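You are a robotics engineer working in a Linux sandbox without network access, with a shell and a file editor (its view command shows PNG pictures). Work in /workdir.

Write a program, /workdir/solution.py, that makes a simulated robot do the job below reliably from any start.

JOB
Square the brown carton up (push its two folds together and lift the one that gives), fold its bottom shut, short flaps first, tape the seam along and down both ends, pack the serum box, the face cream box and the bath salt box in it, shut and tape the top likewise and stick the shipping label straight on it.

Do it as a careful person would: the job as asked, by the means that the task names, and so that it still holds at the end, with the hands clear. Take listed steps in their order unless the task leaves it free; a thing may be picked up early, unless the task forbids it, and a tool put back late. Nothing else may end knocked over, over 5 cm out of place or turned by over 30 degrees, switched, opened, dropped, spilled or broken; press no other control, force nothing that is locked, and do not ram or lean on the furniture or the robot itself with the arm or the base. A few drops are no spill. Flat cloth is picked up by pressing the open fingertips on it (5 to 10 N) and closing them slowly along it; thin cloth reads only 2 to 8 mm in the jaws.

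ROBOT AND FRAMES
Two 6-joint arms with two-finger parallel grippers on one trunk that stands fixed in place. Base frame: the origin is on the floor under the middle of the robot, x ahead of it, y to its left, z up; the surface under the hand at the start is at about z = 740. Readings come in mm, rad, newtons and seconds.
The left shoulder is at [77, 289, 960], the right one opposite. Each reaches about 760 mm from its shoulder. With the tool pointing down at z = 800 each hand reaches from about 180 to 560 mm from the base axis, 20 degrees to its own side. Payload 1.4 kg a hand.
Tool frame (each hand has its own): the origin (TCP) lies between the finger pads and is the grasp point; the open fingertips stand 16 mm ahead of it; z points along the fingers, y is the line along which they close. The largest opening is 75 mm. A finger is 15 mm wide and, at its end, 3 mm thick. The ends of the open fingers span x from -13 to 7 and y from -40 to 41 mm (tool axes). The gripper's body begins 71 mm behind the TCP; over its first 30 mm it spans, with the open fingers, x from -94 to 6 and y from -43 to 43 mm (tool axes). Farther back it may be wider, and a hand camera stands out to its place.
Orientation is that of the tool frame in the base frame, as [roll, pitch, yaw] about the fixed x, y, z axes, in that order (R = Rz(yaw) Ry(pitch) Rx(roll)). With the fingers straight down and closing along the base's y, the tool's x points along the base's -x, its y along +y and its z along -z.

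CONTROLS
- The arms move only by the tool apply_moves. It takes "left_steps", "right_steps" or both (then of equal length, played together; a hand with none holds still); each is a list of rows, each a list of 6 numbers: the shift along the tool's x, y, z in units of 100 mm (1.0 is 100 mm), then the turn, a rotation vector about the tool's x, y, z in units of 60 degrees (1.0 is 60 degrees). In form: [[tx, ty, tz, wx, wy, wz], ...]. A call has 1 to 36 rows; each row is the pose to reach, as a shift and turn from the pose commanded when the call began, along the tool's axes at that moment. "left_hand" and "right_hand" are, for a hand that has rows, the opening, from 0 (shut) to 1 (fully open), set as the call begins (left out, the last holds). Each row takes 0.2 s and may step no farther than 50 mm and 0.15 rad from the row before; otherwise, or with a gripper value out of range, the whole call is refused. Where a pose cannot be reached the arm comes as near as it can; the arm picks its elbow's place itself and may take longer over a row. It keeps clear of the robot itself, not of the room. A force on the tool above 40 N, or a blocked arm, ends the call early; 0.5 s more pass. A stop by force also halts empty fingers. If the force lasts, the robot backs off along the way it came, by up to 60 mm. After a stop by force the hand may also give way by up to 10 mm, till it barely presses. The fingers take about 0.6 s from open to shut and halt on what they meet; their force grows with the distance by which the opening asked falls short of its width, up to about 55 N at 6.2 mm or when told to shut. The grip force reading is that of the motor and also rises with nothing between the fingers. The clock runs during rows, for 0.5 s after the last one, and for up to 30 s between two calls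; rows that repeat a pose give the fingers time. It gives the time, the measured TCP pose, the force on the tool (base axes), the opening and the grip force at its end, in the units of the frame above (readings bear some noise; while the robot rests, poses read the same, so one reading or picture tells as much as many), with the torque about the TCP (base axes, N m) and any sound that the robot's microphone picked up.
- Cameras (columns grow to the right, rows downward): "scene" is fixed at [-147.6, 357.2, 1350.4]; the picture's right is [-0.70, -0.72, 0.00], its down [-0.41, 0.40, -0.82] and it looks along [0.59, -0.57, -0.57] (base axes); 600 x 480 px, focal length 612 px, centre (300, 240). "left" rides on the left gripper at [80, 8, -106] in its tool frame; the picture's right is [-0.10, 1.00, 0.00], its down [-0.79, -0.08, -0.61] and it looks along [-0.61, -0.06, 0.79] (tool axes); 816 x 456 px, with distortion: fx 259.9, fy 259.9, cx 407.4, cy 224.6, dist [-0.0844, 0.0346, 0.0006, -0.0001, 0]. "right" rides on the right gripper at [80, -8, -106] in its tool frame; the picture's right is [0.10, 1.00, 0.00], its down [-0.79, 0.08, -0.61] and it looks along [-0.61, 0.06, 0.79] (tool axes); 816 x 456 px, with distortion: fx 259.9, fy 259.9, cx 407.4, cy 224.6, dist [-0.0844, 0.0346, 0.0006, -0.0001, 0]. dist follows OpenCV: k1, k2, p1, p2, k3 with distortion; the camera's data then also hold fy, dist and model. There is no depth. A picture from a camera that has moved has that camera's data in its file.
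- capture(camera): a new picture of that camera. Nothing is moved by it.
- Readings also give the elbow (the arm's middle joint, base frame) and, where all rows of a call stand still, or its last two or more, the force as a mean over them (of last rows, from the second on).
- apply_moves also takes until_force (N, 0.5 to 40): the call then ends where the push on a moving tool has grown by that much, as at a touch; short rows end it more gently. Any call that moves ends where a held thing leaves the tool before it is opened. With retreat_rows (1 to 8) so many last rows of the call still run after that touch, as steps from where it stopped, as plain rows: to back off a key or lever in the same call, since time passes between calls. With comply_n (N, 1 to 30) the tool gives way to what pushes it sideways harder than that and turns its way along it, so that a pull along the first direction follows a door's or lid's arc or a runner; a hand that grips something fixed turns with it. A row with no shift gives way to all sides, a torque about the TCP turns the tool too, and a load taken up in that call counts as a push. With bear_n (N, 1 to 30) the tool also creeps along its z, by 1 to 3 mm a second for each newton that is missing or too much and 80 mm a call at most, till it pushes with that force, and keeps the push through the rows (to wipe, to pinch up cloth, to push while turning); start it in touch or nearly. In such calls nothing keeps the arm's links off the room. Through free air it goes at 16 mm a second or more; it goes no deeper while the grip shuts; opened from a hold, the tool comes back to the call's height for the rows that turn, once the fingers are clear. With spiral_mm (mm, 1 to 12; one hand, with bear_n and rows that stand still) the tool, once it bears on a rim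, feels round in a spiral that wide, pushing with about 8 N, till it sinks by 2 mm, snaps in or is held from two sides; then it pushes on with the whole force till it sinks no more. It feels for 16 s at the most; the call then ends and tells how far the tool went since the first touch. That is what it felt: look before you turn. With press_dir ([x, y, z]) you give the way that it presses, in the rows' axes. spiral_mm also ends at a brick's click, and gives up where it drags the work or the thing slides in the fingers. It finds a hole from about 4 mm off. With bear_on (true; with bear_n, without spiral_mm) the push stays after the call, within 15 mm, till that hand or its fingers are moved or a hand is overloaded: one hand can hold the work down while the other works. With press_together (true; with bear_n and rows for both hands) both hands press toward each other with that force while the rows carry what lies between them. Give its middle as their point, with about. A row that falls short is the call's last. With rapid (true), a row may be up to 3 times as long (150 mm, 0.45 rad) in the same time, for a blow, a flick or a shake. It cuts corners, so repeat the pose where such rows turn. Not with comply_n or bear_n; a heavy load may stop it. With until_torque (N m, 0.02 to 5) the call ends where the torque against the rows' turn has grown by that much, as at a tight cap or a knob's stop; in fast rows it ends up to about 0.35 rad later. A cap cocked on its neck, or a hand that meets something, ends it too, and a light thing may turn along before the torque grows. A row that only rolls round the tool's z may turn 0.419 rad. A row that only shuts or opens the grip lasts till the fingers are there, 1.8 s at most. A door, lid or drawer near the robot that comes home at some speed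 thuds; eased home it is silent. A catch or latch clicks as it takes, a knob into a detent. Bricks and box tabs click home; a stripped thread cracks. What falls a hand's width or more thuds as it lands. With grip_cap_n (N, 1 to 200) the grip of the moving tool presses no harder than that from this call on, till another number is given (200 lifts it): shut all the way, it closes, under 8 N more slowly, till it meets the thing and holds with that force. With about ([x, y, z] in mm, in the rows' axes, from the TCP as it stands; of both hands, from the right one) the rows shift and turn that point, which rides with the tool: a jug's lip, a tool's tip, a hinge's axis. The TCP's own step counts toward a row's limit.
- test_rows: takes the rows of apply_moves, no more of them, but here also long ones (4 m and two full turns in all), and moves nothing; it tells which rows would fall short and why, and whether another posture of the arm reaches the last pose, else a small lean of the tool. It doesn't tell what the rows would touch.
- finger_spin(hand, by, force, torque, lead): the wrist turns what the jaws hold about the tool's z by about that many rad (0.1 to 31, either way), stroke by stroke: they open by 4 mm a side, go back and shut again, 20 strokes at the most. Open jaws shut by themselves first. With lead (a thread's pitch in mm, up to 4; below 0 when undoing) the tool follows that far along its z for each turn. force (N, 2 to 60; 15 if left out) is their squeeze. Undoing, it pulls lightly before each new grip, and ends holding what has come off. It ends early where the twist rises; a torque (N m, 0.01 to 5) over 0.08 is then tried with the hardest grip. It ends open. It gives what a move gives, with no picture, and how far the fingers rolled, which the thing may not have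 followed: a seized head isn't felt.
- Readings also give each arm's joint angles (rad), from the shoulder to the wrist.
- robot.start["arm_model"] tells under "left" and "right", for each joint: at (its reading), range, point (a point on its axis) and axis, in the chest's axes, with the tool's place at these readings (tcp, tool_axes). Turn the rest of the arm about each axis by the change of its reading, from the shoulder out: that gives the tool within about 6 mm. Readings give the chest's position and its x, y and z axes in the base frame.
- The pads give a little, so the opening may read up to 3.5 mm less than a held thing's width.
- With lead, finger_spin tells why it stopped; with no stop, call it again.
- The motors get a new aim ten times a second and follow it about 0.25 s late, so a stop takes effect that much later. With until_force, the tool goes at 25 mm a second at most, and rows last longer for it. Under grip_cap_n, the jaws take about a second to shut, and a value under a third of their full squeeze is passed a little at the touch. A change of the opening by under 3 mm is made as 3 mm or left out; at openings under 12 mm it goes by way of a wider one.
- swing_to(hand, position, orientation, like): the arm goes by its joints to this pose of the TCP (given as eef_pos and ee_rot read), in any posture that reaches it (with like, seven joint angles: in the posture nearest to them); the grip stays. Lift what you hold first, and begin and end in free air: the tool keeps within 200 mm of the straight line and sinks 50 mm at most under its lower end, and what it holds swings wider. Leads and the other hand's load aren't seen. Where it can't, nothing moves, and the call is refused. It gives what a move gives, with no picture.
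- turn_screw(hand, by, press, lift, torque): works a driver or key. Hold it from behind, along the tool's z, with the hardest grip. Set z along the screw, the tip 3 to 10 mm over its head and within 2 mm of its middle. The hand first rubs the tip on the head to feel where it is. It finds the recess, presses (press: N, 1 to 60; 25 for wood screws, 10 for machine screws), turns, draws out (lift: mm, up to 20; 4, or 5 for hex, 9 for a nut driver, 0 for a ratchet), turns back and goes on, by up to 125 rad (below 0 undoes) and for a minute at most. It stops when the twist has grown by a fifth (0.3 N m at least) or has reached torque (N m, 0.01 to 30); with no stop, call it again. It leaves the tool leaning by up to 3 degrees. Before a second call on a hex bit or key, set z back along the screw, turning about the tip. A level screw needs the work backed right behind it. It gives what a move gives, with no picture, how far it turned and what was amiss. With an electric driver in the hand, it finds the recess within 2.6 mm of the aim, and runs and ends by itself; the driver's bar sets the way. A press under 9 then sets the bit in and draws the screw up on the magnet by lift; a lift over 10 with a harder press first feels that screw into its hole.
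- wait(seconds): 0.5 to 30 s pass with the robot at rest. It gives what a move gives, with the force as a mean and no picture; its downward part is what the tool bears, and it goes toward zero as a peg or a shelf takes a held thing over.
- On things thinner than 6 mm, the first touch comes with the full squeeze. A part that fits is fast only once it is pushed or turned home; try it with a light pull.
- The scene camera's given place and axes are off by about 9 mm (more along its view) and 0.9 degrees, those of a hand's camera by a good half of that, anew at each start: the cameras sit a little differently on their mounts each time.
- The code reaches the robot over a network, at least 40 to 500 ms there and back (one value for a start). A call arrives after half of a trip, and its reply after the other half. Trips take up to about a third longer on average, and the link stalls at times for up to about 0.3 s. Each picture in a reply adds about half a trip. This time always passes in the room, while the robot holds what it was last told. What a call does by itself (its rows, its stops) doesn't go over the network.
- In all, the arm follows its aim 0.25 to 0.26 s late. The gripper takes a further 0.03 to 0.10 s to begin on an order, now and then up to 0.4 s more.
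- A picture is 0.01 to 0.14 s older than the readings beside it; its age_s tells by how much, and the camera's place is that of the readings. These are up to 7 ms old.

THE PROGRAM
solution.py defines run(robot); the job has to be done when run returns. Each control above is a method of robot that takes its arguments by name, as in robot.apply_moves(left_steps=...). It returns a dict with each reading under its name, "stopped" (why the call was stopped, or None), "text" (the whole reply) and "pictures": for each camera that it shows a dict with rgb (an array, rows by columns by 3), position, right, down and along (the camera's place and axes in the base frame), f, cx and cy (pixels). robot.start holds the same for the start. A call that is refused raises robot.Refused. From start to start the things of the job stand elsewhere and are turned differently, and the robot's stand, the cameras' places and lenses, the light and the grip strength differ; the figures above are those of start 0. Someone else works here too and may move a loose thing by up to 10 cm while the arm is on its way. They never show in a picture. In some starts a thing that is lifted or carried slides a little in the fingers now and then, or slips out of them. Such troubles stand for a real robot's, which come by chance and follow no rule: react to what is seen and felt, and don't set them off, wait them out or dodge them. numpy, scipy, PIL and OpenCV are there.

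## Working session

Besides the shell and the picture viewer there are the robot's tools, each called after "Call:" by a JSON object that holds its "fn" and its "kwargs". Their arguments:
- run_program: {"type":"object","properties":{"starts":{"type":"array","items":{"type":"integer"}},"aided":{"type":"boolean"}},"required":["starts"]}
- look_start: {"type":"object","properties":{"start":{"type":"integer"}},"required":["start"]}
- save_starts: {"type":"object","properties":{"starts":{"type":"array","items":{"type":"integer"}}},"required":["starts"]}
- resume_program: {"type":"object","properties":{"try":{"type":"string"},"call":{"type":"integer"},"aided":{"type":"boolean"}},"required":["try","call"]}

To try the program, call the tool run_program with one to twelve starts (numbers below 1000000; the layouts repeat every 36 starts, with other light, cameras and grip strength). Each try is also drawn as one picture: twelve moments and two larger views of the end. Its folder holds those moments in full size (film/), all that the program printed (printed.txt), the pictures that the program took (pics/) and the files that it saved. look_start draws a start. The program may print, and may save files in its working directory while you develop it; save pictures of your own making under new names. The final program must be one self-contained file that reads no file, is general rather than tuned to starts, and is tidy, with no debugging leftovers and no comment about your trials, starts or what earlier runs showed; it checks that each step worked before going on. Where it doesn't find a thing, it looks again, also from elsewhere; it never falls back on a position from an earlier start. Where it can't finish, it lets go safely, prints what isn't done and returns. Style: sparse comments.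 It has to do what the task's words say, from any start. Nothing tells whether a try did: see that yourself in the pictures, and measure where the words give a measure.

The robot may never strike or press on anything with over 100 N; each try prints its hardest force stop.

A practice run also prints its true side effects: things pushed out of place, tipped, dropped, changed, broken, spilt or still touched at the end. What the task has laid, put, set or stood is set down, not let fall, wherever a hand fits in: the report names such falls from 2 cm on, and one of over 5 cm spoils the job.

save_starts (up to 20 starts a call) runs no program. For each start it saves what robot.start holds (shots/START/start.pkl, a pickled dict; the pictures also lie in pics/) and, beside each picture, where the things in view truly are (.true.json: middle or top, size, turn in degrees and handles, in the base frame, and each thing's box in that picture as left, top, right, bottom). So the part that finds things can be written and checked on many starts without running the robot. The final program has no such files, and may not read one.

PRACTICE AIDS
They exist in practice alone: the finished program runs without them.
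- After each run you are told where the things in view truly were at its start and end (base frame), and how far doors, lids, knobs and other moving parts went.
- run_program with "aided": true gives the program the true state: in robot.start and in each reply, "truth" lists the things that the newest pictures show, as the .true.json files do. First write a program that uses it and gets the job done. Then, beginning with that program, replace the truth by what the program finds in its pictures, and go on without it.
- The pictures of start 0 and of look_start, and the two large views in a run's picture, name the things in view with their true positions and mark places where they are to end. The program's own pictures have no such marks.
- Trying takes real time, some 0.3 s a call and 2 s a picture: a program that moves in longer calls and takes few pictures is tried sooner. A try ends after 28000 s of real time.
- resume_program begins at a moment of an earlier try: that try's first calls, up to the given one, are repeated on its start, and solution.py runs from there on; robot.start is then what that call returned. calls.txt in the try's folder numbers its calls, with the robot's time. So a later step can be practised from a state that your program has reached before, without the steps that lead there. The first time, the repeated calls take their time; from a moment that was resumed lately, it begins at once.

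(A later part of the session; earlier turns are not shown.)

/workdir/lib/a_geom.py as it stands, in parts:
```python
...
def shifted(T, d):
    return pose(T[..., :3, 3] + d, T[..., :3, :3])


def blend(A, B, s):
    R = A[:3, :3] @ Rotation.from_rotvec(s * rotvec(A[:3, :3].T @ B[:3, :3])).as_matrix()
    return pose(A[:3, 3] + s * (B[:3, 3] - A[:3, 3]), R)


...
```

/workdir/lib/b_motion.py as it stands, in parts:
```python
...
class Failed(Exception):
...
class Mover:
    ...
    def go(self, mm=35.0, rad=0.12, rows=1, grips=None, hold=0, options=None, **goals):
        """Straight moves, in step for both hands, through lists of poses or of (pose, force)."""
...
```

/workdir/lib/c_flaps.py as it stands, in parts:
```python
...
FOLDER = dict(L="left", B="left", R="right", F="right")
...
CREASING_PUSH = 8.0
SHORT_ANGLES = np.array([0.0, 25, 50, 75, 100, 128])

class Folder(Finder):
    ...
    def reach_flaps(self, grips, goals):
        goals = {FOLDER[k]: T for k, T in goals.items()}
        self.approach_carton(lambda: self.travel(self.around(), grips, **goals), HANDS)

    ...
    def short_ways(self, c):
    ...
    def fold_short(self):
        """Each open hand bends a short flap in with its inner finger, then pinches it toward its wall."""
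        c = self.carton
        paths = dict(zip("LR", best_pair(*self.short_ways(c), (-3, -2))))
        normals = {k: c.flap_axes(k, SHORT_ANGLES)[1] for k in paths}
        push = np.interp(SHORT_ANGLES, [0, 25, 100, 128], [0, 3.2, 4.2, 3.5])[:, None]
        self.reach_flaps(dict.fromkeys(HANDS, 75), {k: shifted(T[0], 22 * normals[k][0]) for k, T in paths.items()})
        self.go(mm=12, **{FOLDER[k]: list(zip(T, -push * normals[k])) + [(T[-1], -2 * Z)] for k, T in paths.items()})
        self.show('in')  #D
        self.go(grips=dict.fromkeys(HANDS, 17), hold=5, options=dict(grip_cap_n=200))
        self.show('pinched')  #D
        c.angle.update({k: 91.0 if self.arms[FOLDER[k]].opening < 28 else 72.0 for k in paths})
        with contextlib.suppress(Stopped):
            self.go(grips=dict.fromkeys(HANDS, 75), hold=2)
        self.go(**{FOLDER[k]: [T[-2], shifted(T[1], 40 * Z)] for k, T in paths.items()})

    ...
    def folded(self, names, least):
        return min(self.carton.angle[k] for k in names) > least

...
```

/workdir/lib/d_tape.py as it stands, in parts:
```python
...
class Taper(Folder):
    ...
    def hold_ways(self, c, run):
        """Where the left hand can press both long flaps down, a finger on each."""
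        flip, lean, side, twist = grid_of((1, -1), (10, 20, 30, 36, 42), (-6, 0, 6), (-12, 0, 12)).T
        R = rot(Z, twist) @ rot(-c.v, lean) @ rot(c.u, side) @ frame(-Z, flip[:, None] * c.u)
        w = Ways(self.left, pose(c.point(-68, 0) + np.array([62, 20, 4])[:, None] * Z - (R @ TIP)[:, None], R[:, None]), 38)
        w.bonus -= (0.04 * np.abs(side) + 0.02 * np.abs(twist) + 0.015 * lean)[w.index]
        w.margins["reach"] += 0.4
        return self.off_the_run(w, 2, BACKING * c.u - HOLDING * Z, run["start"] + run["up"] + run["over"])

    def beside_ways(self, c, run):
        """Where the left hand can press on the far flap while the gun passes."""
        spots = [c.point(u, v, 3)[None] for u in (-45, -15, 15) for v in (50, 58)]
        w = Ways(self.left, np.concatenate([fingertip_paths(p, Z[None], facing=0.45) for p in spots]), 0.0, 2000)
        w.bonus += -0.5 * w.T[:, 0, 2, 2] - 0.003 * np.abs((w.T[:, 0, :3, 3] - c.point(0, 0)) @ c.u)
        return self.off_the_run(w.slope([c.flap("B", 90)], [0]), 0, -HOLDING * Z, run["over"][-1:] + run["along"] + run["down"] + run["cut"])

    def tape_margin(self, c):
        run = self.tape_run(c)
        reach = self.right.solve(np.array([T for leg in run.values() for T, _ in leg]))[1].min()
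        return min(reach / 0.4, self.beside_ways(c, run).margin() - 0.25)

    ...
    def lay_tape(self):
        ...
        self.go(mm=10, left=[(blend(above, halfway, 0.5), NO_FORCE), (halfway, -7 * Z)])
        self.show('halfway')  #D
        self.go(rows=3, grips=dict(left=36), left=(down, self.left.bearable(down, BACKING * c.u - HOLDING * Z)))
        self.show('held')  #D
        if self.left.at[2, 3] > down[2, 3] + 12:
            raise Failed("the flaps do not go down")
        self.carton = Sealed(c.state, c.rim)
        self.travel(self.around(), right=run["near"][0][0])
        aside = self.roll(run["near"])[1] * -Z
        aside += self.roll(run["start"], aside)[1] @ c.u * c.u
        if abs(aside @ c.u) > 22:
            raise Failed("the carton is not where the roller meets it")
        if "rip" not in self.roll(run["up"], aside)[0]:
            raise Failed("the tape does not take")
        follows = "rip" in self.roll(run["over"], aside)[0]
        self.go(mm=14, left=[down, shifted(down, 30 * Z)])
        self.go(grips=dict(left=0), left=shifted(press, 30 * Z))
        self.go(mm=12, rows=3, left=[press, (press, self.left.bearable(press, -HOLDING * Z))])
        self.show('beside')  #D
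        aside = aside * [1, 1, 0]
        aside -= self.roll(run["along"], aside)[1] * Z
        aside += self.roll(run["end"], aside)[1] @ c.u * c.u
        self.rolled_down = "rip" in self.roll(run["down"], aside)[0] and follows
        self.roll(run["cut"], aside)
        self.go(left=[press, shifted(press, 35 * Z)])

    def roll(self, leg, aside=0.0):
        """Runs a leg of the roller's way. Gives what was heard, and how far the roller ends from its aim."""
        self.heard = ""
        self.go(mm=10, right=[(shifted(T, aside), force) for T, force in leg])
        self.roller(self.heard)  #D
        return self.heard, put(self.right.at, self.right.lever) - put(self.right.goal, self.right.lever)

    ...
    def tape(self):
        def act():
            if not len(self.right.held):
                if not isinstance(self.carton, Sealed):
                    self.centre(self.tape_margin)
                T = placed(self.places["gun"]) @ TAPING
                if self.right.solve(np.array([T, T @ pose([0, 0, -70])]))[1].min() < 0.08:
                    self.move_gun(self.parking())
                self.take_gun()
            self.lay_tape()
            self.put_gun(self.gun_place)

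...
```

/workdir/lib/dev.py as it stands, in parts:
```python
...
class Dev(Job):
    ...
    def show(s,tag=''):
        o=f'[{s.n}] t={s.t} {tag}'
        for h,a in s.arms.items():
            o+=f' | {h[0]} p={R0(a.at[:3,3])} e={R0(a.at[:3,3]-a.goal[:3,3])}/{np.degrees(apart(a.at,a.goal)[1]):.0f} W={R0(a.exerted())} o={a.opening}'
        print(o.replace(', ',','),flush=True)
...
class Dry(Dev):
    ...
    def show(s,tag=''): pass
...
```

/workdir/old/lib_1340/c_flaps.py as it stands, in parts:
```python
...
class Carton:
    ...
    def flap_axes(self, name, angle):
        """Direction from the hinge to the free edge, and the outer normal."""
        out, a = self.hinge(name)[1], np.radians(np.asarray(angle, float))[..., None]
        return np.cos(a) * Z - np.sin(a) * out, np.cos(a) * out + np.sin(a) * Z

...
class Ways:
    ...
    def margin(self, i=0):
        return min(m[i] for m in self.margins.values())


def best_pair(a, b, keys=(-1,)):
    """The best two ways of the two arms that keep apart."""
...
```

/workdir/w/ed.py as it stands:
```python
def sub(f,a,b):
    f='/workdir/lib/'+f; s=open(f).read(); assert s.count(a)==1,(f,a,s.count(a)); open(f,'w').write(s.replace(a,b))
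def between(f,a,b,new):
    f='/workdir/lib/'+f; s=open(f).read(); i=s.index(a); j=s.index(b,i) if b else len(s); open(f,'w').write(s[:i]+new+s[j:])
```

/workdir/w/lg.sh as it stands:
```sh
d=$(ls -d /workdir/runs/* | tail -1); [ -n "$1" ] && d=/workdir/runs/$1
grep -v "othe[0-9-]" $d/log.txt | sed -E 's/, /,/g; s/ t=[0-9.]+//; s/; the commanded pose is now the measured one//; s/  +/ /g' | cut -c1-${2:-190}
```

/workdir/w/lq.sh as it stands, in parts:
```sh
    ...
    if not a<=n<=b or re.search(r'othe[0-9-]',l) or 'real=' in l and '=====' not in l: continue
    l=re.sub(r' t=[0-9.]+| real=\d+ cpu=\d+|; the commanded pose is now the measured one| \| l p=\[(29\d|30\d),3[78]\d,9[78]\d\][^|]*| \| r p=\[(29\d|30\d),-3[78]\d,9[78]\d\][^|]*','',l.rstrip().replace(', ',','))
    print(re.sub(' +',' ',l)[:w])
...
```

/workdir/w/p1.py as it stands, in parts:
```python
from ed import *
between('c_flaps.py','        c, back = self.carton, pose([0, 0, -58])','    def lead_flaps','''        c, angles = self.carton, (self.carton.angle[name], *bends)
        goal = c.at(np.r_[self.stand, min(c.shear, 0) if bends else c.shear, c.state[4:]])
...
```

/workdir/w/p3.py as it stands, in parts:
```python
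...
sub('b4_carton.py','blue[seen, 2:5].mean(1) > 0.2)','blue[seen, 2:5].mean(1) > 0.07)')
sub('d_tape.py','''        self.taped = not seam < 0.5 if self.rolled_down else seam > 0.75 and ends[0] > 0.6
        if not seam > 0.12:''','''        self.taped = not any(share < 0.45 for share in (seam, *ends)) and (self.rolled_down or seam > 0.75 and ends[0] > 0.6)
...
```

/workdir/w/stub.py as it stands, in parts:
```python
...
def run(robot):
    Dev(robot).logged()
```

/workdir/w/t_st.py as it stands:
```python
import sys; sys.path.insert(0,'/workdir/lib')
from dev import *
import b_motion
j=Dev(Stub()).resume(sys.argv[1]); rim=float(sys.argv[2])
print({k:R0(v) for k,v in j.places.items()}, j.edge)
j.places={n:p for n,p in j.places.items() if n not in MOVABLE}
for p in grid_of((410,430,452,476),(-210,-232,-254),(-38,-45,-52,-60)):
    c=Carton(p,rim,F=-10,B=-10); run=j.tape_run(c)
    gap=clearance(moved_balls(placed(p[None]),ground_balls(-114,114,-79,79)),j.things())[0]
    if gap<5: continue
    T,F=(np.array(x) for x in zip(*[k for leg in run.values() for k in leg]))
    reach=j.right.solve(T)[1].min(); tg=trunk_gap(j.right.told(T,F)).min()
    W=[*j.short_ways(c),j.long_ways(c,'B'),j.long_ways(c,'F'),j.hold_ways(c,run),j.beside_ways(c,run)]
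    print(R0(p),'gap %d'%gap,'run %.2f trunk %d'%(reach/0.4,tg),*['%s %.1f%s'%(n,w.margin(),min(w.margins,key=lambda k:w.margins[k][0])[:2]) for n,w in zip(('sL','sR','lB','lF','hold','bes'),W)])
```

View /workdir/w/a.png

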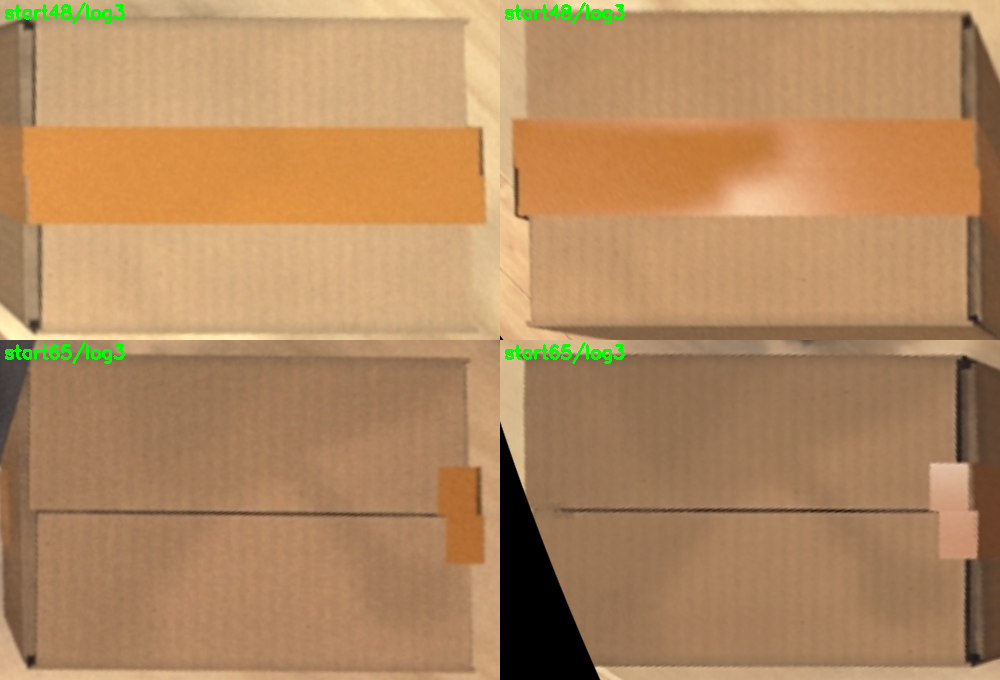

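```bash
cd /workdir/w; cat ed.py; cat > e1.py <<'E'
from ed import *
between('d_tape.py','                over=[','                along=[','''                over=[(125.5, -10, 85, -1.5, -1), (125, 7, 85, -1, -1), (120, 20, 85, -0.5, -0.5), (108, 20, 85, -0.5, 0), (99, 16, 85, -0.5, 1),
                      (88, 14, 85, -0.5, 4), (72, 14, 86, -0.5, 6.5), (45, 15, 88, -0.5, 8)],
''')
sub('d_tape.py','(10, 20, 30, 36, 42), (-6','(10, 20, 30, 36, 42, 48), (-6')
sub('d_tape.py','return min(reach / 0.4, self.beside_ways(c, run).margin() - 0.25)','return min(reach / 0.4, self.hold_ways(c, run).margin(), self.beside_ways(c, run).margin() - 0.25)')
sub('d_tape.py','''        aside = self.roll(run["near"])[1] * -Z
        aside += self.roll(run["start"], aside)[1] @ c.u * c.u
''','''        self.roll(run["near"])
        aside = self.roll(run["start"])[1] @ c.u * c.u
''')
sub('d_tape.py','''        follows = "rip" in self.roll(run["over"], aside)[0]
''','''        heard, behind = self.roll(run["over"], aside)
        if behind @ c.u > 50:
            heard, behind = self.roll(run["over"], aside + 8 * Z)
        if behind @ c.u > 50:
            raise Failed("the roller does not get over the edge")
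''')
sub('d_tape.py','''        aside = aside * [1, 1, 0]
''','')
sub('d_tape.py','''self.roll(run["down"], aside)[0] and follows''','''self.roll(run["down"], aside)[0] and "rip" in heard''')
sub('d_tape.py','if not isinstance(self.carton, Sealed):\n                    self.centre','if not self.folded("FB", 72):\n                    self.centre')
between('c_flaps.py','        self.go(mm=12, **{FOLDER[k]: list(zip(T, -push','        self.go(**{FOLDER[k]: [T[-2], shifted','''        keys = {FOLDER[k]: list(zip([*T[:-1], blend(T[-2], T[-1], 0.6), T[-1]], -push * normals[k][[0, 1, 2, 3, 4, 5, 5]])) for k, T in paths.items()}
        self.go(mm=12, **{h: k[:-1] for h, k in keys.items()})
        self.show('partly')  #D
        c.angle.update(L=52.0, R=52.0)
        # In a skewed carton the flaps catch on the long walls.
        if max((arm.at - arm.goal)[2, 3] for arm in self.arms.values()) < 21:
            self.go(mm=12, **{h: [k[-1], (k[-1][0], -2 * Z)] for h, k in keys.items()})
            self.show('in')  #D
            self.go(grips=dict.fromkeys(HANDS, 17), hold=5, options=dict(grip_cap_n=200))
            self.show('pinched')  #D
            c.angle.update({k: 91.0 if self.arms[FOLDER[k]].opening < 28 else 72.0 for k in paths})
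            with contextlib.suppress(Stopped):
                self.go(grips=dict.fromkeys(HANDS, 75), hold=2)
''')
sub('c_flaps.py','push = np.interp(SHORT_ANGLES, [0, 25, 100, 128], [0, 3.2, 4.2, 3.5])[:, None]','push = np.array([0, 3.2, 3.5, 3.9, 4.2, 3.8, 3.5])[:, None]')
E
python e1.py; grep -n "def fold_short" -A26 ../lib/c_flaps.py; cd ..; python w/t_st.py 099_start76/state151 917 | tail -8
```

```text
def sub(f,a,b):
    f='/workdir/lib/'+f; s=open(f).read(); assert s.count(a)==1,(f,a,s.count(a)); open(f,'w').write(s.replace(a,b))
def between(f,a,b,new):
    f='/workdir/lib/'+f; s=open(f).read(); i=s.index(a); j=s.index(b,i) if b else len(s); open(f,'w').write(s[:i]+new+s[j:])
114:    def fold_short(self):
115-        """Each open hand bends a short flap in with its inner finger, then pinches it toward its wall."""
116-        c = self.carton
117-        paths = dict(zip("LR", best_pair(*self.short_ways(c), (-3, -2))))
118-        normals = {k: c.flap_axes(k, SHORT_ANGLES)[1] for k in paths}
119-        push = np.array([0, 3.2, 3.5, 3.9, 4.2, 3.8, 3.5])[:, None]
120-        self.reach_flaps(dict.fromkeys(HANDS, 75), {k: shifted(T[0], 22 * normals[k][0]) for k, T in paths.items()})
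121-        keys = {FOLDER[k]: list(zip([*T[:-1], blend(T[-2], T[-1], 0.6), T[-1]], -push * normals[k][[0, 1, 2, 3, 4, 5, 5]])) for k, T in paths.items()}
122-        self.go(mm=12, **{h: k[:-1] for h, k in keys.items()})
123-        self.show('partly')  #D
124-        c.angle.update(L=52.0, R=52.0)
125-        # In a skewed carton the flaps catch on the long walls.
126-        if max((arm.at - arm.goal)[2, 3] for arm in self.arms.values()) < 21:
127-            self.go(mm=12, **{h: [k[-1], (k[-1][0], -2 * Z)] for h, k in keys.items()})
128-            self.show('in')  #D
129-            self.go(grips=dict.fromkeys(HANDS, 17), hold=5, options=dict(grip_cap_n=200))
130-            self.show('pinched')  #D
131-            c.angle.update({k: 91.0 if self.arms[FOLDER[k]].opening < 28 else 72.0 for k in paths})
132-            with contextlib.suppress(Stopped):
133-                self.go(grips=dict.fromkeys(HANDS, 75), hold=2)
134-        self.go(**{FOLDER[k]: [T[-2], shifted(T[1], 40 * Z)] for k, T in paths.items()})
135-
136-    def long_ways(self, c, name):
137-        """The left hand takes a long flap by its near end and rolls it in."""
138-        tilt, flip = grid_of((4, 8, 12, 16, 22, 30), (1, -1)).T
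139-        angles = np.r_[c.angle[name], np.maximum(LONG_ANGLES, c.angle[name] + 2)]
140-        T = np.stack([c.flap_grasp(name, a, -103, 61, tilt - 90, flip) for a in angles], 1)
[430, -232, -38] gap 15 run 0.73 trunk 1 sL 1.0re sR 1.0fl lB -0.9tr lF -0.0fl hold 1.3re bes 1.3gu
[430, -232, -45] gap 7 run 1.08 trunk 14 sL 1.5re sR 1.2re lB 0.0tr lF 0.9tr hold 1.7re bes 1.3gu
[430, -232, -52] gap 5 run 1.22 trunk 30 sL 1.4re sR 1.2re lB 1.1tr lF 1.5re hold 1.9re bes 0.6gu
[430, -254, -38] gap 31 run 0.59 trunk -1 sL 0.3re sR 1.0fl lB -0.9tr lF 0.3tr hold 1.8re bes 1.3gu
[430, -254, -45] gap 23 run 0.90 trunk 13 sL 0.9fl sR 1.0fl lB -0.0tr lF 1.0tr hold 2.3re bes 1.3gu
[430, -254, -52] gap 14 run 1.25 trunk 29 sL 0.9re sR 1.4re lB 1.1tr lF 1.6fl hold 2.6re bes 0.8gu
[452, -254, -38] gap 18 run 0.57 trunk 13 sL 0.4re sR 0.7re lB 0.3tr lF 1.6fl hold 1.3re bes 1.2gu
[452, -254, -45] gap 10 run 0.90 trunk 28 sL 0.4re sR 1.0fl lB 1.3tr lF 1.6fl hold 1.7re bes 1.3gu
```

```bash
cd /workdir; cat lib/g_pack.py lib/i_label.py
```

```text
from f_turn import *


# ---------------------------------------------------------------- the boxes

# Each box's turn and its way down as (height over the floor, across the carton, lean). The short flaps need both ends free.
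PACKED = {"bath salt box": (180, [(198, 8, 20), (143, 16, 24), (93, 28, 26), (22, 39, 26), (0, 41, 26)]),
          "face cream box": (180, [(198, -5, 12), (143, -12, 6), (93, -19, 0), (45, -22, -4), (20, -22, -6), (2, -22, -6), (-3, -19, -4)]),
          "serum box": (-90, [(198, -5, 0), (143, -5, 0), (93, -5, 0), (63, -5, 0), (41, -7, 0)])}
FLOOR = TABLE + 7


def box_grasps(size, tilts, leans=(0,), offsets=(0,)):
    """Tool poses round the box's middle, closing across its width."""
    turns = (0, 90, 180, 270) if size[0] == size[1] else (0, 180)
    grid = grid_of(turns, tilts, leans, offsets)
    turn, tilt, lean, offset = grid.T
    T = pose(np.outer(offset, X) + (size[2] / 2 - 3) * Z, rot(X, lean) @ rot(Y, tilt) @ frame(-Z, X))
    return pose(R=rot(Z, turn)) @ T, grid


def box_balls(size):
    r = min(size[1], size[2]) / 2
    return np.array([[x, y, 0, r * 1.15] for x in np.linspace(-1, 1, 3) * (size[0] / 2 - r) for y in (r - size[1] / 2, size[1] / 2 - r)])


def box_at(name, p):
    return placed(p, TABLE + SIZES[name][2] / 2)


def gape(name, spare=22):
    return min(SIZES[name][1] + spare, 75)


class Packer(Turner):
    def pick_ways(self, hand, name, places, G, boxes):
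        T = (box_at(name, places)[..., None, :, :] @ G).reshape(-1, 4, 4)
        w = Ways(self.arms[hand], np.stack([T @ pose([0, 0, -55]), T], 1), gape(name), len(T))
        return w.clear("room", boxes, 10)

    def packing(self, name, c):
        """Grasps of a box and, for each, the right hand's best way down into the carton."""
        size, (turn, way) = SIZES[name], PACKED[name]
        G, grid = box_grasps(size, (-5, 0, 5, 10, 15), offsets=(12, 22) if turn < 0 else (-10, -5, 0))
        keys = []
        for height, across, lean in way:
            R = rot(c.u, lean) @ rot(Z, c.yaw + turn)
            keys.append(pose(np.r_[c.point(0, across)[:2], FLOOR + height + np.abs(R[2]) @ size / 2], R))
        w = Ways(self.right, np.array(keys)[None] @ (pose(R=rot(Z, -grid[:, 0])) @ G)[:, None], gape(name, 9))
        w.bonus = -0.01 * np.abs(grid[w.index][:, [1, 3]]).sum(1)
        w.clear("carton", c.parts(), 10)
        return G[w.index], w

    def pack_plan(self, name):
        G, into = self.packing(name, self.carton)
        w = self.pick_ways("right", name, self.places[name], G, self.around(name))
        w.margins["into"] = 1.3 + 2 * (into.score()[w.index] - into.score().max())
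        w.prune()
        trace('pack', name, w, (into, w.index[0]))  #D
        return w.margin(), G[w.index[0]], into.T[w.index[0]]

    def spots(self, name, zones, *but):
        """Free places for a box outside the zones, their gaps, and how well the right hand can pack it from there."""
        size = SIZES[name]
        P = grid_of(np.arange(self.edge + 40, 560, 25), np.arange(-90, self.leftmost + 130, 25), range(0, 90 if size[0] == size[1] else 180, 30))
        balls = moved_balls(box_at(name, P), box_balls(size))
        gap = np.minimum(clearance(balls, self.around(name, *but)[1:]), clearance(balls, zones) + 18)
        P, gap = P[gap > min(18, gap.max() - 1)], gap[gap > min(18, gap.max() - 1)]
        upright = self.carton or Carton(self.stands[ON_BOTTOM], ON_BOTTOM, **dict.fromkeys("LRFB", -12))
        G, into = self.packing(name, upright)
        G = G[into.score() > into.score().max() - 0.15][:10]
        return P, gap, self.pick_ways("right", name, P, G, self.room(name, "flat carton", *but) + upright.bulk()).by_group(len(P), len(G))

    def restow(self, name, zones, urge):
        """Moves a box to a spot outside the zones; urge is how much it counts that the right hand can pack it from there."""
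        size, now, boxes = SIZES[name], self.places[name], self.around(name)
        P, gap, later = self.spots(name, zones)
        worth = urge * (later > 0.7) * np.minimum(later, 1.2) + np.minimum(gap, 40) / 100 - np.linalg.norm((P - now)[:, :2], axis=1) / 1000
        order = np.argsort(-worth)[:60]
        P, worth = np.r_[P[order], P[order] + 180 * Z], np.tile(worth[order], 2)
        G, grid = box_grasps(size, (0, 15, 30, 45), (-12, 0, 12), (0,) if size[0] < 80 else (-15, 0, 15))
        level = pose(G[:, :3, 3], rot(Z, grid[:, 0]) @ rot(X, -grid[:, 2]) @ rot(Z, -grid[:, 0]) @ G[:, :3, :3])
        plans = []
        for hand in HANDS:
            up = self.pick_ways(hand, name, now, G, boxes)
            up.bonus = -np.abs(grid[up.index]) @ [0, 0.004, 0.03, 0.005]
            up.prune(8)
            down = self.pick_ways(hand, name, P, level[up.index], boxes)
            i, j = np.divmod(down.index, len(up.index))
            down.margins["pick"], down.bonus = up.margin(j), up.bonus[j] + worth[i]
            i, j = divmod(down.prune().index[0], len(up.index))
            plans.append((down.score()[0] - 9 * (down.margin() < 0), down, G[up.index[j]], P[i]))
        _, down, grasp, spot = max(plans, key=lambda plan: plan[0])
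        if down.margins["pick"][0] < 0.1:
            self.nudge(name)
            raise Moved(f"the {name} had to be slid")
        hand, (above, T) = down.arm.hand, down.best()
        trace('restow', name, hand, spot)  #D
        self.pick(hand, name, grasp)
        self.travel(self.around(), **{hand: shifted(T, 45 * Z)})
        self.let_go(hand, name, [above, shifted(T, 14 * Z), T], 22)
        self.places[name] = spot

    def nudge(self, name):
        """Slides a box that the fingers cannot get round away from its neighbours, under the fingertips."""
        now, size, boxes = self.places[name], SIZES[name], self.around(name)
        steps = np.concatenate([far * heading(np.arange(0, 360, 20)) for far in (30, 50, 70)])
        P = now + np.linspace(0, 1, 5)[:, None] * steps[now[0] + steps[:, 0] > min(self.edge + 50, now[0]), None]
        gaps = clearance(moved_balls(box_at(name, P), box_balls(size)), boxes[1:])
        worth = np.minimum(gaps[:, -1], 55) + 4 * np.minimum(gaps.min(1), 10) - np.linalg.norm(P[:, -1] - now, axis=1) / 8
        path = P[worth.argmax(), ::2]
        tops = path * [1, 1, 0] + (TABLE + size[2]) * Z
        w = max((touch_ways(arm, [tops], [outline(name, p) for p in path], boxes) for arm in self.arms.values()), key=lambda w: w.score()[0])
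        hand, T = w.arm.hand, w.best()
        trace('nudge', name, now, path[-1])  #D
        self.reach(hand, shifted(T[0], 45 * Z), 0)
        pull = 2 * unit(tops[-1] - tops[0])
        self.go(mm=10, rows=3, hold=1, **{hand: [T[0], (T[0], -4 * Z), *((K, pull - 4 * Z) for K in T[1:])]})
        self.show('nudged')  #D
        self.places[name] = path[-1]
        self.go(rows=2, **{hand: [self.arms[hand].at, shifted(T[-1], 45 * Z)]})
        self.locate(name)

    def pick(self, hand, name, grasp):
        arm, size, at = self.arms[hand], SIZES[name], lambda: box_at(name, self.places[name]) @ grasp
        self.approach(name, lambda: self.reach(hand, at() @ pose([0, 0, -55]), gape(name)), [hand], 16)
        T, D = at(), inv(grasp)
        self.go(mm=20, **{hand: [T @ pose([0, 0, -40]), T]})
        width = self.grip(hand, 12, 6)
        self.show('grip')  #D
        if abs(width - size[1] + 1) > 6:
            raise Failed(f"the {name} is not in the hand")
        arm.hold(moved_balls(D, box_balls(size)), 1.0, D[:3, 3])
        arm.width, self.carried = size[1], (arm, name, T, self.places.pop(name))
        self.go(mm=25, **{hand: shifted(T, 50 * Z)})

    def let_go(self, hand, name, path, spare):
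        arm = self.arms[hand]
        self.go(mm=16, **{hand: list(path[1:-1])})
        self.go(mm=8, hold=1, **{hand: (path[-1], -2 * Z)})
        self.show('down')  #D
        if arm.at[2, 3] > path[-1][2, 3] + 16:
            self.go(mm=22, **{hand: list(path[-2::-1])})
            raise Failed(f"the {name} does not go down")
        arm.release()
        self.carried = None
        self.ungrip(hand, gape(name, spare), 3, **{hand: path[-1]})
        self.go(mm=22, **{hand: list(path[-2::-1])})

    def box_check(self, name):
        """After a mishap with a box: puts it back, or finds it if it has left the hand."""
        if self.carried:
            (arm, _, T, place), self.carried = self.carried, None
            if arm.opening > SIZES[name][1] - 8:
                self.go(**{arm.hand: shifted(arm.at, np.clip(self.carton.rim + 135 - arm.at[2, 3], 0, 200) * Z if self.over_carton(arm) else 0)})
                self.travel(self.around(), **{arm.hand: shifted(T, 45 * Z)})
                self.let_go(arm.hand, name, [T @ pose([0, 0, -55]), shifted(T, 14 * Z), T], 22)
                self.places[name] = place
                return
            arm.release()
            if self.over_carton(arm):
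                return
            self.places[name] = np.r_[arm.at[:2, 3], place[2]]
        if name in self.places:
            self.locate(name)

    def over_carton(self, arm):
        c = self.carton
        return c and (np.abs((arm.at[:3, 3] - c.point(0, 0)) @ np.c_[c.u, c.v]) < [105, 70]).all()

    def clear_away(self, zones, *but):
        blocks = lambda name: clearance(moved_balls(box_at(name, self.places[name]), box_balls(SIZES[name])), zones) < -4
        for name in sorted(SIZES.keys() & self.places.keys() - {*but}, key=lambda name: -self.places[name][1]):
            self.persist(lambda: self.restow(name, zones, 0.8), lambda: (self.carried or blocks(name)) and self.box_check(name),
                         lambda: name in self.places and not blocks(name))

    def hand_over(self, name):
        """Brings a box to where the right hand can pack it; other boxes make room if need be."""
        if self.spots(name, [])[2].max() < 0.75:
            P, _, later = self.spots(name, [], *SIZES)
            self.clear_away([box([*P[later.argmax(), :2], TABLE], np.eye(3), [75, 75, 80])], name)
        self.restow(name, [], 3.0)

    def pack(self, name):
        def act():
            self.open_wide("BF")
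            self.open_wide("LR")
            self.centre()
            if self.pack_plan(name)[0] < 0.55:
                self.hand_over(name)
            margin, grasp, path = self.pack_plan(name)
            if margin < 0:
                raise Failed(f"the hand cannot get at the {name}")
            self.pick("right", name, grasp)
            self.travel(self.around(), right=path[0])
            self.let_go("right", name, path, 9)

        def review():
            self.box_check(name)
            self.track()

        self.persist(act, review, lambda: name not in self.places, 5)
from h_square import *


# ---------------------------------------------------------------- the label

# The fingers' way as (ahead, up): off the feeder from the label's free end, and down onto the flap from the carton's middle.
PEEL = np.array([(0, 1), (-10, 21), (-40, 51), (-100, 71)], float)
LAY = np.array([(-42, 97), (-42, 60), (-52, 37), (-57, 22), (-85, 18), (-120, 42)], float)
LABEL_BESIDE = 37.0
LABEL_GRASPS = grid_of((22, 16), (-45, -30, -15, 0, 15, 30, 45), (1, -1))


class Labeller(Squarer):
    def label_poses(self, start, way, keys):
        pitch, twist, flip = LABEL_GRASPS.T
        side = np.cross(Z, way)
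        R = frame(rot(side, pitch) @ way, flip[:, None] * side) @ rot(Y, twist)
        return pose(start + keys[:, :1] * way + keys[:, 1:] * Z, R[:, None])

    def peel_poses(self):
        p = self.places["label"]
        T = self.label_poses(put(placed(p), [-59, 0, 76]), heading(p[2]), PEEL)
        return np.concatenate([T[:, :1] @ pose([0, 0, -50]), T], 1)

    def press_ways(self, arm, points):
        return touch_ways(arm, [points], self.carton.bulk()[:1] * len(points), self.room(), 0.7)

    def lay_label(self):
        """Peels the label off its feeder and lays it along the far flap; the right hand holds its far end down while the left lets go."""
        c = self.carton
        lay = self.label_poses(c.point(0, LABEL_BESIDE), c.u, LAY)
        w = Ways(self.left, np.concatenate([self.peel_poses(), lay], 1), 26)
        w.bonus = np.abs(LABEL_GRASPS[w.index]) @ [0.03, -0.008, 0]
        w.clear("room", TOP + c.bulk(), 12, slice(5)).clear("things", self.things("label"), 12, slice(5)).best()
        lay, peel = lay[w.index[0]], lambda: self.peel_poses()[w.index[0]]
        hold = self.press_ways(self.right, c.point(36, LABEL_BESIDE, 2)[None])
        beside = self.left.reckoned(self.left.solve(lay[3])[0], 14.0)
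        hold.margins["other"] = (ball_gap(self.right.reckoned(self.right.solve(hold.T[:, 0])[0], 0.0), beside) - 30) / 25
        (press,) = hold.prune().best()
        if not self.peeled:
            self.approach("label", lambda: self.reach("left", peel()[0], 26), ["left"], 16)
            self.go(mm=12, hold=1, left=[peel()[0], peel()[1]])
            self.grip("left", 200, 3)
            self.show('label pinched')  #D
            self.go(mm=8, left=list(peel()[2:]))
            self.go(left=shifted(self.left.goal, 50 * Z))
        self.left.hold(np.array([[x, 0, z, 30.0] for x in (-20, 20) for z in (50, 100)]))
        try:
            self.reach("left", lay[0])
            self.go(mm=8, hold=1, left=list(lay[1:4]))
            self.show('label down')  #D
        finally:
            self.left.release()
        self.travel(self.around(), dict(right=0), right=shifted(press, 40 * Z))
        self.go(mm=10, rows=3, right=[press, (press, -8 * Z)])
        self.go(grips=dict(left=14), hold=2)
        self.go(mm=8, left=list(lay[4:]))
        self.show('label free')  #D
        self.go(rows=2, right=[press, shifted(press, 40 * Z)])

    def find_label(self):
        """The label's place on the carton, if it lies there."""
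        c, shape = self.carton, label_shape(ON_BOTTOM - TABLE + 2, 0.0)
        views = self.sight(corners(*c.bulk()[0], 0), rise=70)
        plain = [v.filtered("plain") for v in views]
        p, score = search(plain, shape, np.r_[c.point(0, LABEL_BESIDE)[:2], c.yaw], 70, 45, 1)[0]
        p, share, _ = fit(plain, shape.model, p, shape.spread)
        trace('label on carton', (p[:2] - c.centre) @ np.c_[c.u, c.v][:2], p[2] - c.yaw, share, score)  #D
        self.label_place = p if share > 0.3 and score > 0.75 else None

    def press_label(self):
        points = put(placed(self.label_place, ON_BOTTOM + 2), [[x, 0, 0] for x in (42, 0, -42)])
        w = max((self.press_ways(arm, points) for arm in self.arms.values()), key=lambda w: w.score()[0])
        hand, keys = w.arm.hand, w.best()
        self.reach(hand, shifted(keys[0], 30 * Z), 0)
        for T in keys:
            self.go(mm=12, rows=2, **{hand: [shifted(T, 18 * Z), T, (T, -7 * Z), (T, -7 * Z), T, shifted(T, 18 * Z)]})

    def label(self):
        def review():
            self.find_label()
            if self.label_place is None:
                self.track()
                # A label that is neither on the carton nor on the feeder still sticks to the fingers.
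                self.peeled = not self.spot("label", self.sight(corners(*outline("label", self.places["label"]), 40), ["right"]), 130)

        self.label_place, self.peeled = None, False
        self.persist(self.lay_label, review, lambda: self.label_place is not None, 3)
        self.persist(self.press_label, self.find_label)
```

```bash
cd /workdir/w; cat > e2.py <<'E'
from ed import *
between('c_flaps.py','        paths = dict(zip("LR", best_pair(*self.short_ways(c), (-3, -2))))','        self.go(mm=12, **{h: k[:-1] for h','''        paths = {k: np.insert(T, -1, blend(T[-2], T[-1], 0.6), 0) for k, T in zip("LR", best_pair(*self.short_ways(c), (-3, -2)))}
        normals = {k: c.flap_axes(k, np.r_[SHORT_ANGLES, SHORT_ANGLES[-1]])[1] for k in paths}
        keys = {FOLDER[k]: list(zip(T, -SHORT_PUSH[:, None] * normals[k])) for k, T in paths.items()}
        self.reach_flaps(dict.fromkeys(HANDS, 75), {k: shifted(T[0], 22 * normals[k][0]) for k, T in paths.items()})
''')
sub('c_flaps.py','[T[-2], shifted(T[1], 40 * Z)]','[T[-3], shifted(T[1], 40 * Z)]')
sub('c_flaps.py','SHORT_ANGLES = np.array([0.0, 25, 50, 75, 100, 128])','SHORT_ANGLES, SHORT_PUSH = np.array([0.0, 25, 50, 75, 100, 128]), np.array([0, 3.2, 3.5, 3.9, 4.2, 3.8, 3.5])')
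E
python e2.py; cd ..; for s in 35 51 71 87 101 44 48 57 65; do echo "== $s"; grep -hE "RETRY|MOVED|AGAIN|leant|thud|blocked| down \||touches|stands \||label on|shove|nudge" runs/099_start$s/log.txt | sed -E 's/ \| l p=\[(29[0-9]|30[0-9]),3[78][0-9],9[78][0-9]\][^|]*//; s/ \| r p=\[(29[0-9]|30[0-9]),-3[78][0-9],9[78][0-9]\][^|]*//; s/ t=[0-9.]+//; s/ o=[0-9.]+//g; s/p=\[[^]]*\] //g' | cut -c1-100 | tr '\n' ';' | sed 's/  */ /g'; echo; done
```

```text
== 35
[47] down| r e=[-3,0,3]/0 W=[1,1,-3];[57] shove 30 25 | l e=[1,0,1]/0 W=[1,-7,-5] | r e=[-4,6,-1]/1 W=[0,6,-2];[74] touches| r e=[2,4,6]/2 W=[0,-1,-2];[75] stands| r e=[-3,0,5]/1 W=[0,0,-5];[182] touches| r e=[3,3,6]/1 W=[0,0,-1];[183] stands| r e=[-3,-4,3]/1 W=[0,2,-4];[220] down | l e=[-2,0,-2]/0 W=[0,0,-1];[230] down| r e=[-7,-1,-2]/1 W=[1,1,-3];[243] down | l e=[-4,3,-3]/1 W=[0,0,-1];[253] down| r e=[-2,0,-2]/0 W=[0,0,-1]; MOVED the serum box has moved;[271] down| r e=[-6,-1,-6]/1 W=[0,0,0];[350] real=3316 cpu=94 ===== sticking the label on;[358] label down | l e=[0,1,3]/0 W=[1,-1,-1]; label on carton [-2.4, 41.0] -0.4 0.7 1.3;
== 51
[50] down| r e=[-5,2,6]/0 W=[2,1,-4];[79] shove 30 24 | l e=[1,-2,1]/1 W=[1,-5,-4] | r e=[-3,2,-3]/1 W=[-2,6,-1];[96] touches| r e=[4,1,9]/3 W=[0,0,-3];[97] stands| r e=[1,0,12]/2 W=[1,1,-6]; MOVED the carton has moved;[205] touches| r e=[1,3,7]/1 W=[0,0,-2];[206] stands| r e=[-3,-2,6]/1 W=[0,2,-5];[243] down | l e=[-7,2,-3]/1 W=[0,1,-1];[253] down| r e=[-7,-1,-7]/1 W=[0,0,0];[266] down | l e=[-4,0,0]/0 W=[0,0,-2];[276] down| r e=[-4,-3,1]/1 W=[1,0,-3]; MOVED the serum box has moved;[294] down| r e=[-6,-3,-5]/1 W=[0,0,0];[370] real=3490 cpu=104 ===== sticking the label on;[382] label down | l e=[0,-2,2]/1 W=[0,1,0]; label on carton [-0.4, 37.6] -1.6 0.7 1.2;
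== 71
[47] down| r e=[-4,0,3]/0 W=[1,1,-4];[57] shove 30 25 | l e=[0,1,1]/1 W=[1,-7,-5] | r e=[-1,6,-1]/1 W=[0,6,-2];[74] touches| r e=[8,5,9]/3 W=[0,-1,-2];[75] stands| r e=[-3,-1,8]/1 W=[2,0,-6];[181] touches| r e=[2,3,6]/2 W=[-1,0,-2];[182] stands| r e=[-2,-4,3]/1 W=[0,2,-4];[219] down | l e=[-3,4,-6]/1 W=[0,0,0];[229] down| r e=[-6,0,-4]/1 W=[0,0,-1];[242] down | l e=[-2,3,-2]/1 W=[0,0,-1];[252] down| r e=[-3,-1,-4]/1 W=[0,0,0];[265] down| r e=[-4,-2,-6]/1 W=[0,0,0];[338] real=3499 cpu=106 ===== sticking the label on;[346] label down | l e=[0,-1,1]/0 W=[0,0,0]; label on carton [0.4, 44.0] -0.5 0.8 1.3;
== 87
[47] down| r e=[-5,-1,3]/1 W=[1,1,-4];[76] shove 30 26 | l e=[2,-2,1]/1 W=[1,-6,-4] | r e=[-2,3,-2]/1 W=[-2,6,-2];[93] touches| r e=[5,-1,8]/2 W=[0,1,-2];[94] stands| r e=[7,0,5]/2 W=[-1,0,-4];[199] touches| r e=[1,4,5]/1 W=[0,0,-1];[200] stands| r e=[-4,-3,0]/2 W=[0,1,-3];[237] down | l e=[-4,0,2]/1 W=[0,-1,-3];[247] down| r e=[-9,-1,-4]/2 W=[1,0,-1];[260] down | l e=[-3,2,0]/1 W=[0,0,-2];[270] down| r e=[-6,-2,-2]/1 W=[0,0,-1];[283] down| r e=[-5,-1,-7]/1 W=[0,0,1];[355] real=3450 cpu=90 ===== sticking the label on;[363] label down | l e=[-1,-2,2]/0 W=[0,0,0]; label on carton [2.0, 40.4] -0.3 0.7 1.3;
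== 101
[79] shove 30 24 | l e=[1,1,1]/0 W=[-1,-7,-5] | r e=[-6,6,-3]/2 W=[1,7,-2];[96] touches| r e=[1,3,6]/2 W=[0,-1,-2];[97] stands| r e=[0,2,9]/1 W=[0,0,-6];[201] touches| r e=[3,-1,1]/1 W=[0,0,0];[202] stands| r e=[-5,-5,9]/1 W=[2,2,-6]; nudge bath salt box [385.5, 16.0, -70.2] [338.5, -1.1, -70.2];[233] nudged| r e=[-1,0,-1]/0 W=[-2,-1,-4]; MOVED the bath salt box had to be slid;[245] down| r e=[-7,-2,-5]/2 W=[1,0,-2];[258] down | l e=[-4,0,-3]/1 W=[0,1,-1];[268] down| r e=[-2,0,-3]/0 W=[0,0,-1];[281] down| r e=[-4,-3,-6]/1 W=[0,0,1];[352] real=3058 cpu=75 ===== sticking the label on;[360] label down | l e=[1,-1,1]/0 W=[-1,1,0]; label on carton [2.0, 40.9] -0.8 0.8 1.2;
== 44
[47] down | l e=[-5,2,-3]/1 W=[0,0,-1];[68] shove 30 24 | l e=[1,-2,0]/1 W=[0,-6,-4] | r e=[0,3,0]/0 W=[-1,6,-2];[85] touches| r e=[2,0,1]/1 W=[0,0,0];[86] stands| r e=[2,2,0]/0 W=[-1,0,-3];[193] touches| r e=[3,3,6]/1 W=[0,0,-1];[194] stands| r e=[-5,-4,8]/2 W=[1,2,-6];[231] down | l e=[-2,2,-3]/0 W=[0,0,-1];[241] down| r e=[-8,0,-3]/2 W=[1,1,-2];[254] down | l e=[-4,1,-3]/1 W=[0,0,-1];[264] down| r e=[-4,-2,-2]/1 W=[1,0,-1];[277] down | l e=[-5,1,-3]/1 W=[0,0,0];[287] down| r e=[-5,-2,-6]/2 W=[0,0,0];[365] real=3314 cpu=94 ===== sticking the label on;[373] label down | l e=[-1,-2,1]/0 W=[-1,1,0]; label on carton [0.2, 31.9] -0.2 0.6 1.2;
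== 48
[71] shove 30 24 | l e=[0,0,0]/0 W=[1,-7,-5] | r e=[1,5,-2]/1 W=[-1,6,-1];[88] touches| r e=[3,5,9]/2 W=[1,-1,-2];[89] stands| r e=[-5,-1,9]/1 W=[1,0,-6];[194] touches| r e=[5,3,5]/1 W=[0,0,-1];[195] stands| r e=[1,-5,1]/1 W=[0,1,-4]; MOVED the bath salt box has moved;[236] down | l e=[-3,1,-1]/1 W=[1,0,-3];[246] down| r e=[-6,-1,0]/1 W=[1,1,-3];[259] down | l e=[-2,1,-3]/1 W=[0,0,-1];[269] down| r e=[-4,-1,-4]/1 W=[0,0,0];[282] down| r e=[-4,-2,-4]/1 W=[0,0,0];[357] real=3140 cpu=88 ===== sticking the label on;[365] label down | l e=[0,-2,3]/0 W=[0,0,0]; label on carton [4.2, 38.6] -0.7 0.7 1.3;
== 57
[47] down | l e=[-4,4,0]/1 W=[0,0,-3];[57] shove 30 23 | l e=[0,1,1]/0 W=[1,-7,-5] | r e=[-3,4,-2]/1 W=[0,6,-2];[75] touches| r e=[1,1,6]/1 W=[0,0,-2];[76] stands| r e=[3,4,2]/1 W=[-1,-1,-3];[181] touches| r e=[0,3,6]/1 W=[0,0,-1];[182] stands| r e=[-2,-5,3]/2 W=[1,2,-4];[219] down| r e=[-6,-1,-5]/1 W=[0,0,-1];[232] down | l e=[-4,0,0]/1 W=[1,0,-3];[242] down| r e=[-1,-2,-3]/1 W=[0,0,-1];[256] down | l e=[-4,1,-3]/1 W=[0,0,0];[266] down| r e=[-4,-1,-5]/1 W=[0,0,0];[348] real=3022 cpu=92 ===== sticking the label on;[356] label down | l e=[-1,-2,4]/1 W=[1,0,0]; label on carton [4.9, 39.9] -0.9 0.6 1.3;
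== 65
[70] shove 30 24 | l e=[0,1,1]/0 W=[0,-7,-5] | r e=[0,5,-1]/1 W=[0,6,-2];[87] touches| r e=[4,2,7]/2 W=[0,0,-2];[88] stands| r e=[-3,-5,8]/1 W=[0,2,-6];[189] touches| r e=[3,3,4]/1 W=[0,0,-1];[190] stands| r e=[-3,-4,2]/1 W=[0,1,-4]; nudge bath salt box [384.6, 17.0, -69.8] [337.6, -0.1, -69.8];[221] nudged | l e=[-3,0,-1]/0 W=[-2,0,-4]; MOVED the bath salt box had to be slid;[234] down| r e=[-7,-1,-5]/1 W=[0,0,-1];[247] down | l e=[-4,2,-4]/1 W=[0,0,0];[257] down| r e=[-4,-2,-4]/1 W=[0,0,0];[270] down| r e=[-5,-1,-6]/1 W=[-1,0,1]; # 331 stopped in row 6 (left hand): the arm was blocked; the commanded pose is now the measured o; RETRY stopped in row 6 (left hand): the arm was blocked; the commanded pose is now the measured ; RETRY the hand cannot get there; RETRY the hand cannot get there; RETRY the hand cannot get there; RETRY it did not work in several tries; RETRY the hand cannot get there; RETRY the hand cannot get there; RETRY the hand cannot get there; RETRY it did not work in several tries; RETRY the hand cannot get there; RETRY the hand cannot get there; RETRY the hand cannot get there; RETRY it did not work in several tries;not done: taping its top, sticking the label on;
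```

```bash
cd /workdir; ls; wc -l lib/*.py; cat w/build.py; cat w/stub.py; cat w/dryall.sh
```

```text
a.png
final.py
lib
old
pics
runs
shots
solution.py
src
start0
w
   226 lib/a_geom.py
   197 lib/b2_cam.py
   255 lib/b3_find.py
   169 lib/b4_carton.py
   199 lib/b5_look.py
   356 lib/b_motion.py
   180 lib/c_flaps.py
   232 lib/d_tape.py
   140 lib/dev.py
   136 lib/f_turn.py
   202 lib/g_pack.py
   218 lib/h_square.py
    89 lib/i_label.py
    53 lib/j_job.py
  2652 total
"""lib/*.py -> one file (default /workdir/final.py)"""
import re,sys,ast
order='a_geom b_motion b2_cam b3_find b4_carton b5_look c_flaps d_tape f_turn g_pack h_square i_label j_job'.split()
out='"""Squares up, folds, tapes, packs and labels a shipping carton with two arms and their hand cameras."""\n'
for f in order:
    L=[l for l in open(f'/workdir/lib/{f}.py').read().split('\n') if not l.endswith('#D') and not re.match(r'from \w+ import \*',l)]
    out+='\n'.join(L).strip('\n')+'\n\n\n'
out=out.rstrip('\n')+'\n'
out=re.sub(r'\n{4,}','\n\n\n',out)
ast.parse(out)
open(sys.argv[1] if len(sys.argv)>1 else '/workdir/final.py','w').write(out)
print(out.count('\n'),'lines', len(out),'chars')
import sys; sys.path.insert(0,'/workdir/lib')
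from dev import *
def run(robot):
    Dev(robot).logged()
cd /workdir; for k in ${@:-0 1 3 4 6 9 11 17 22 23 30 32}; do python lib/dev.py $k; done > w/dryA.txt 2>&1; grep -E "layout|RETRY|failed|CURVE|flat | stand |views|Error" w/dryA.txt | cut -c1-120 | tr '\n' ' ' | sed 's/######## /\n/g; s/, /,/g; s/  */ /g; s/\.0//g'; echo
```

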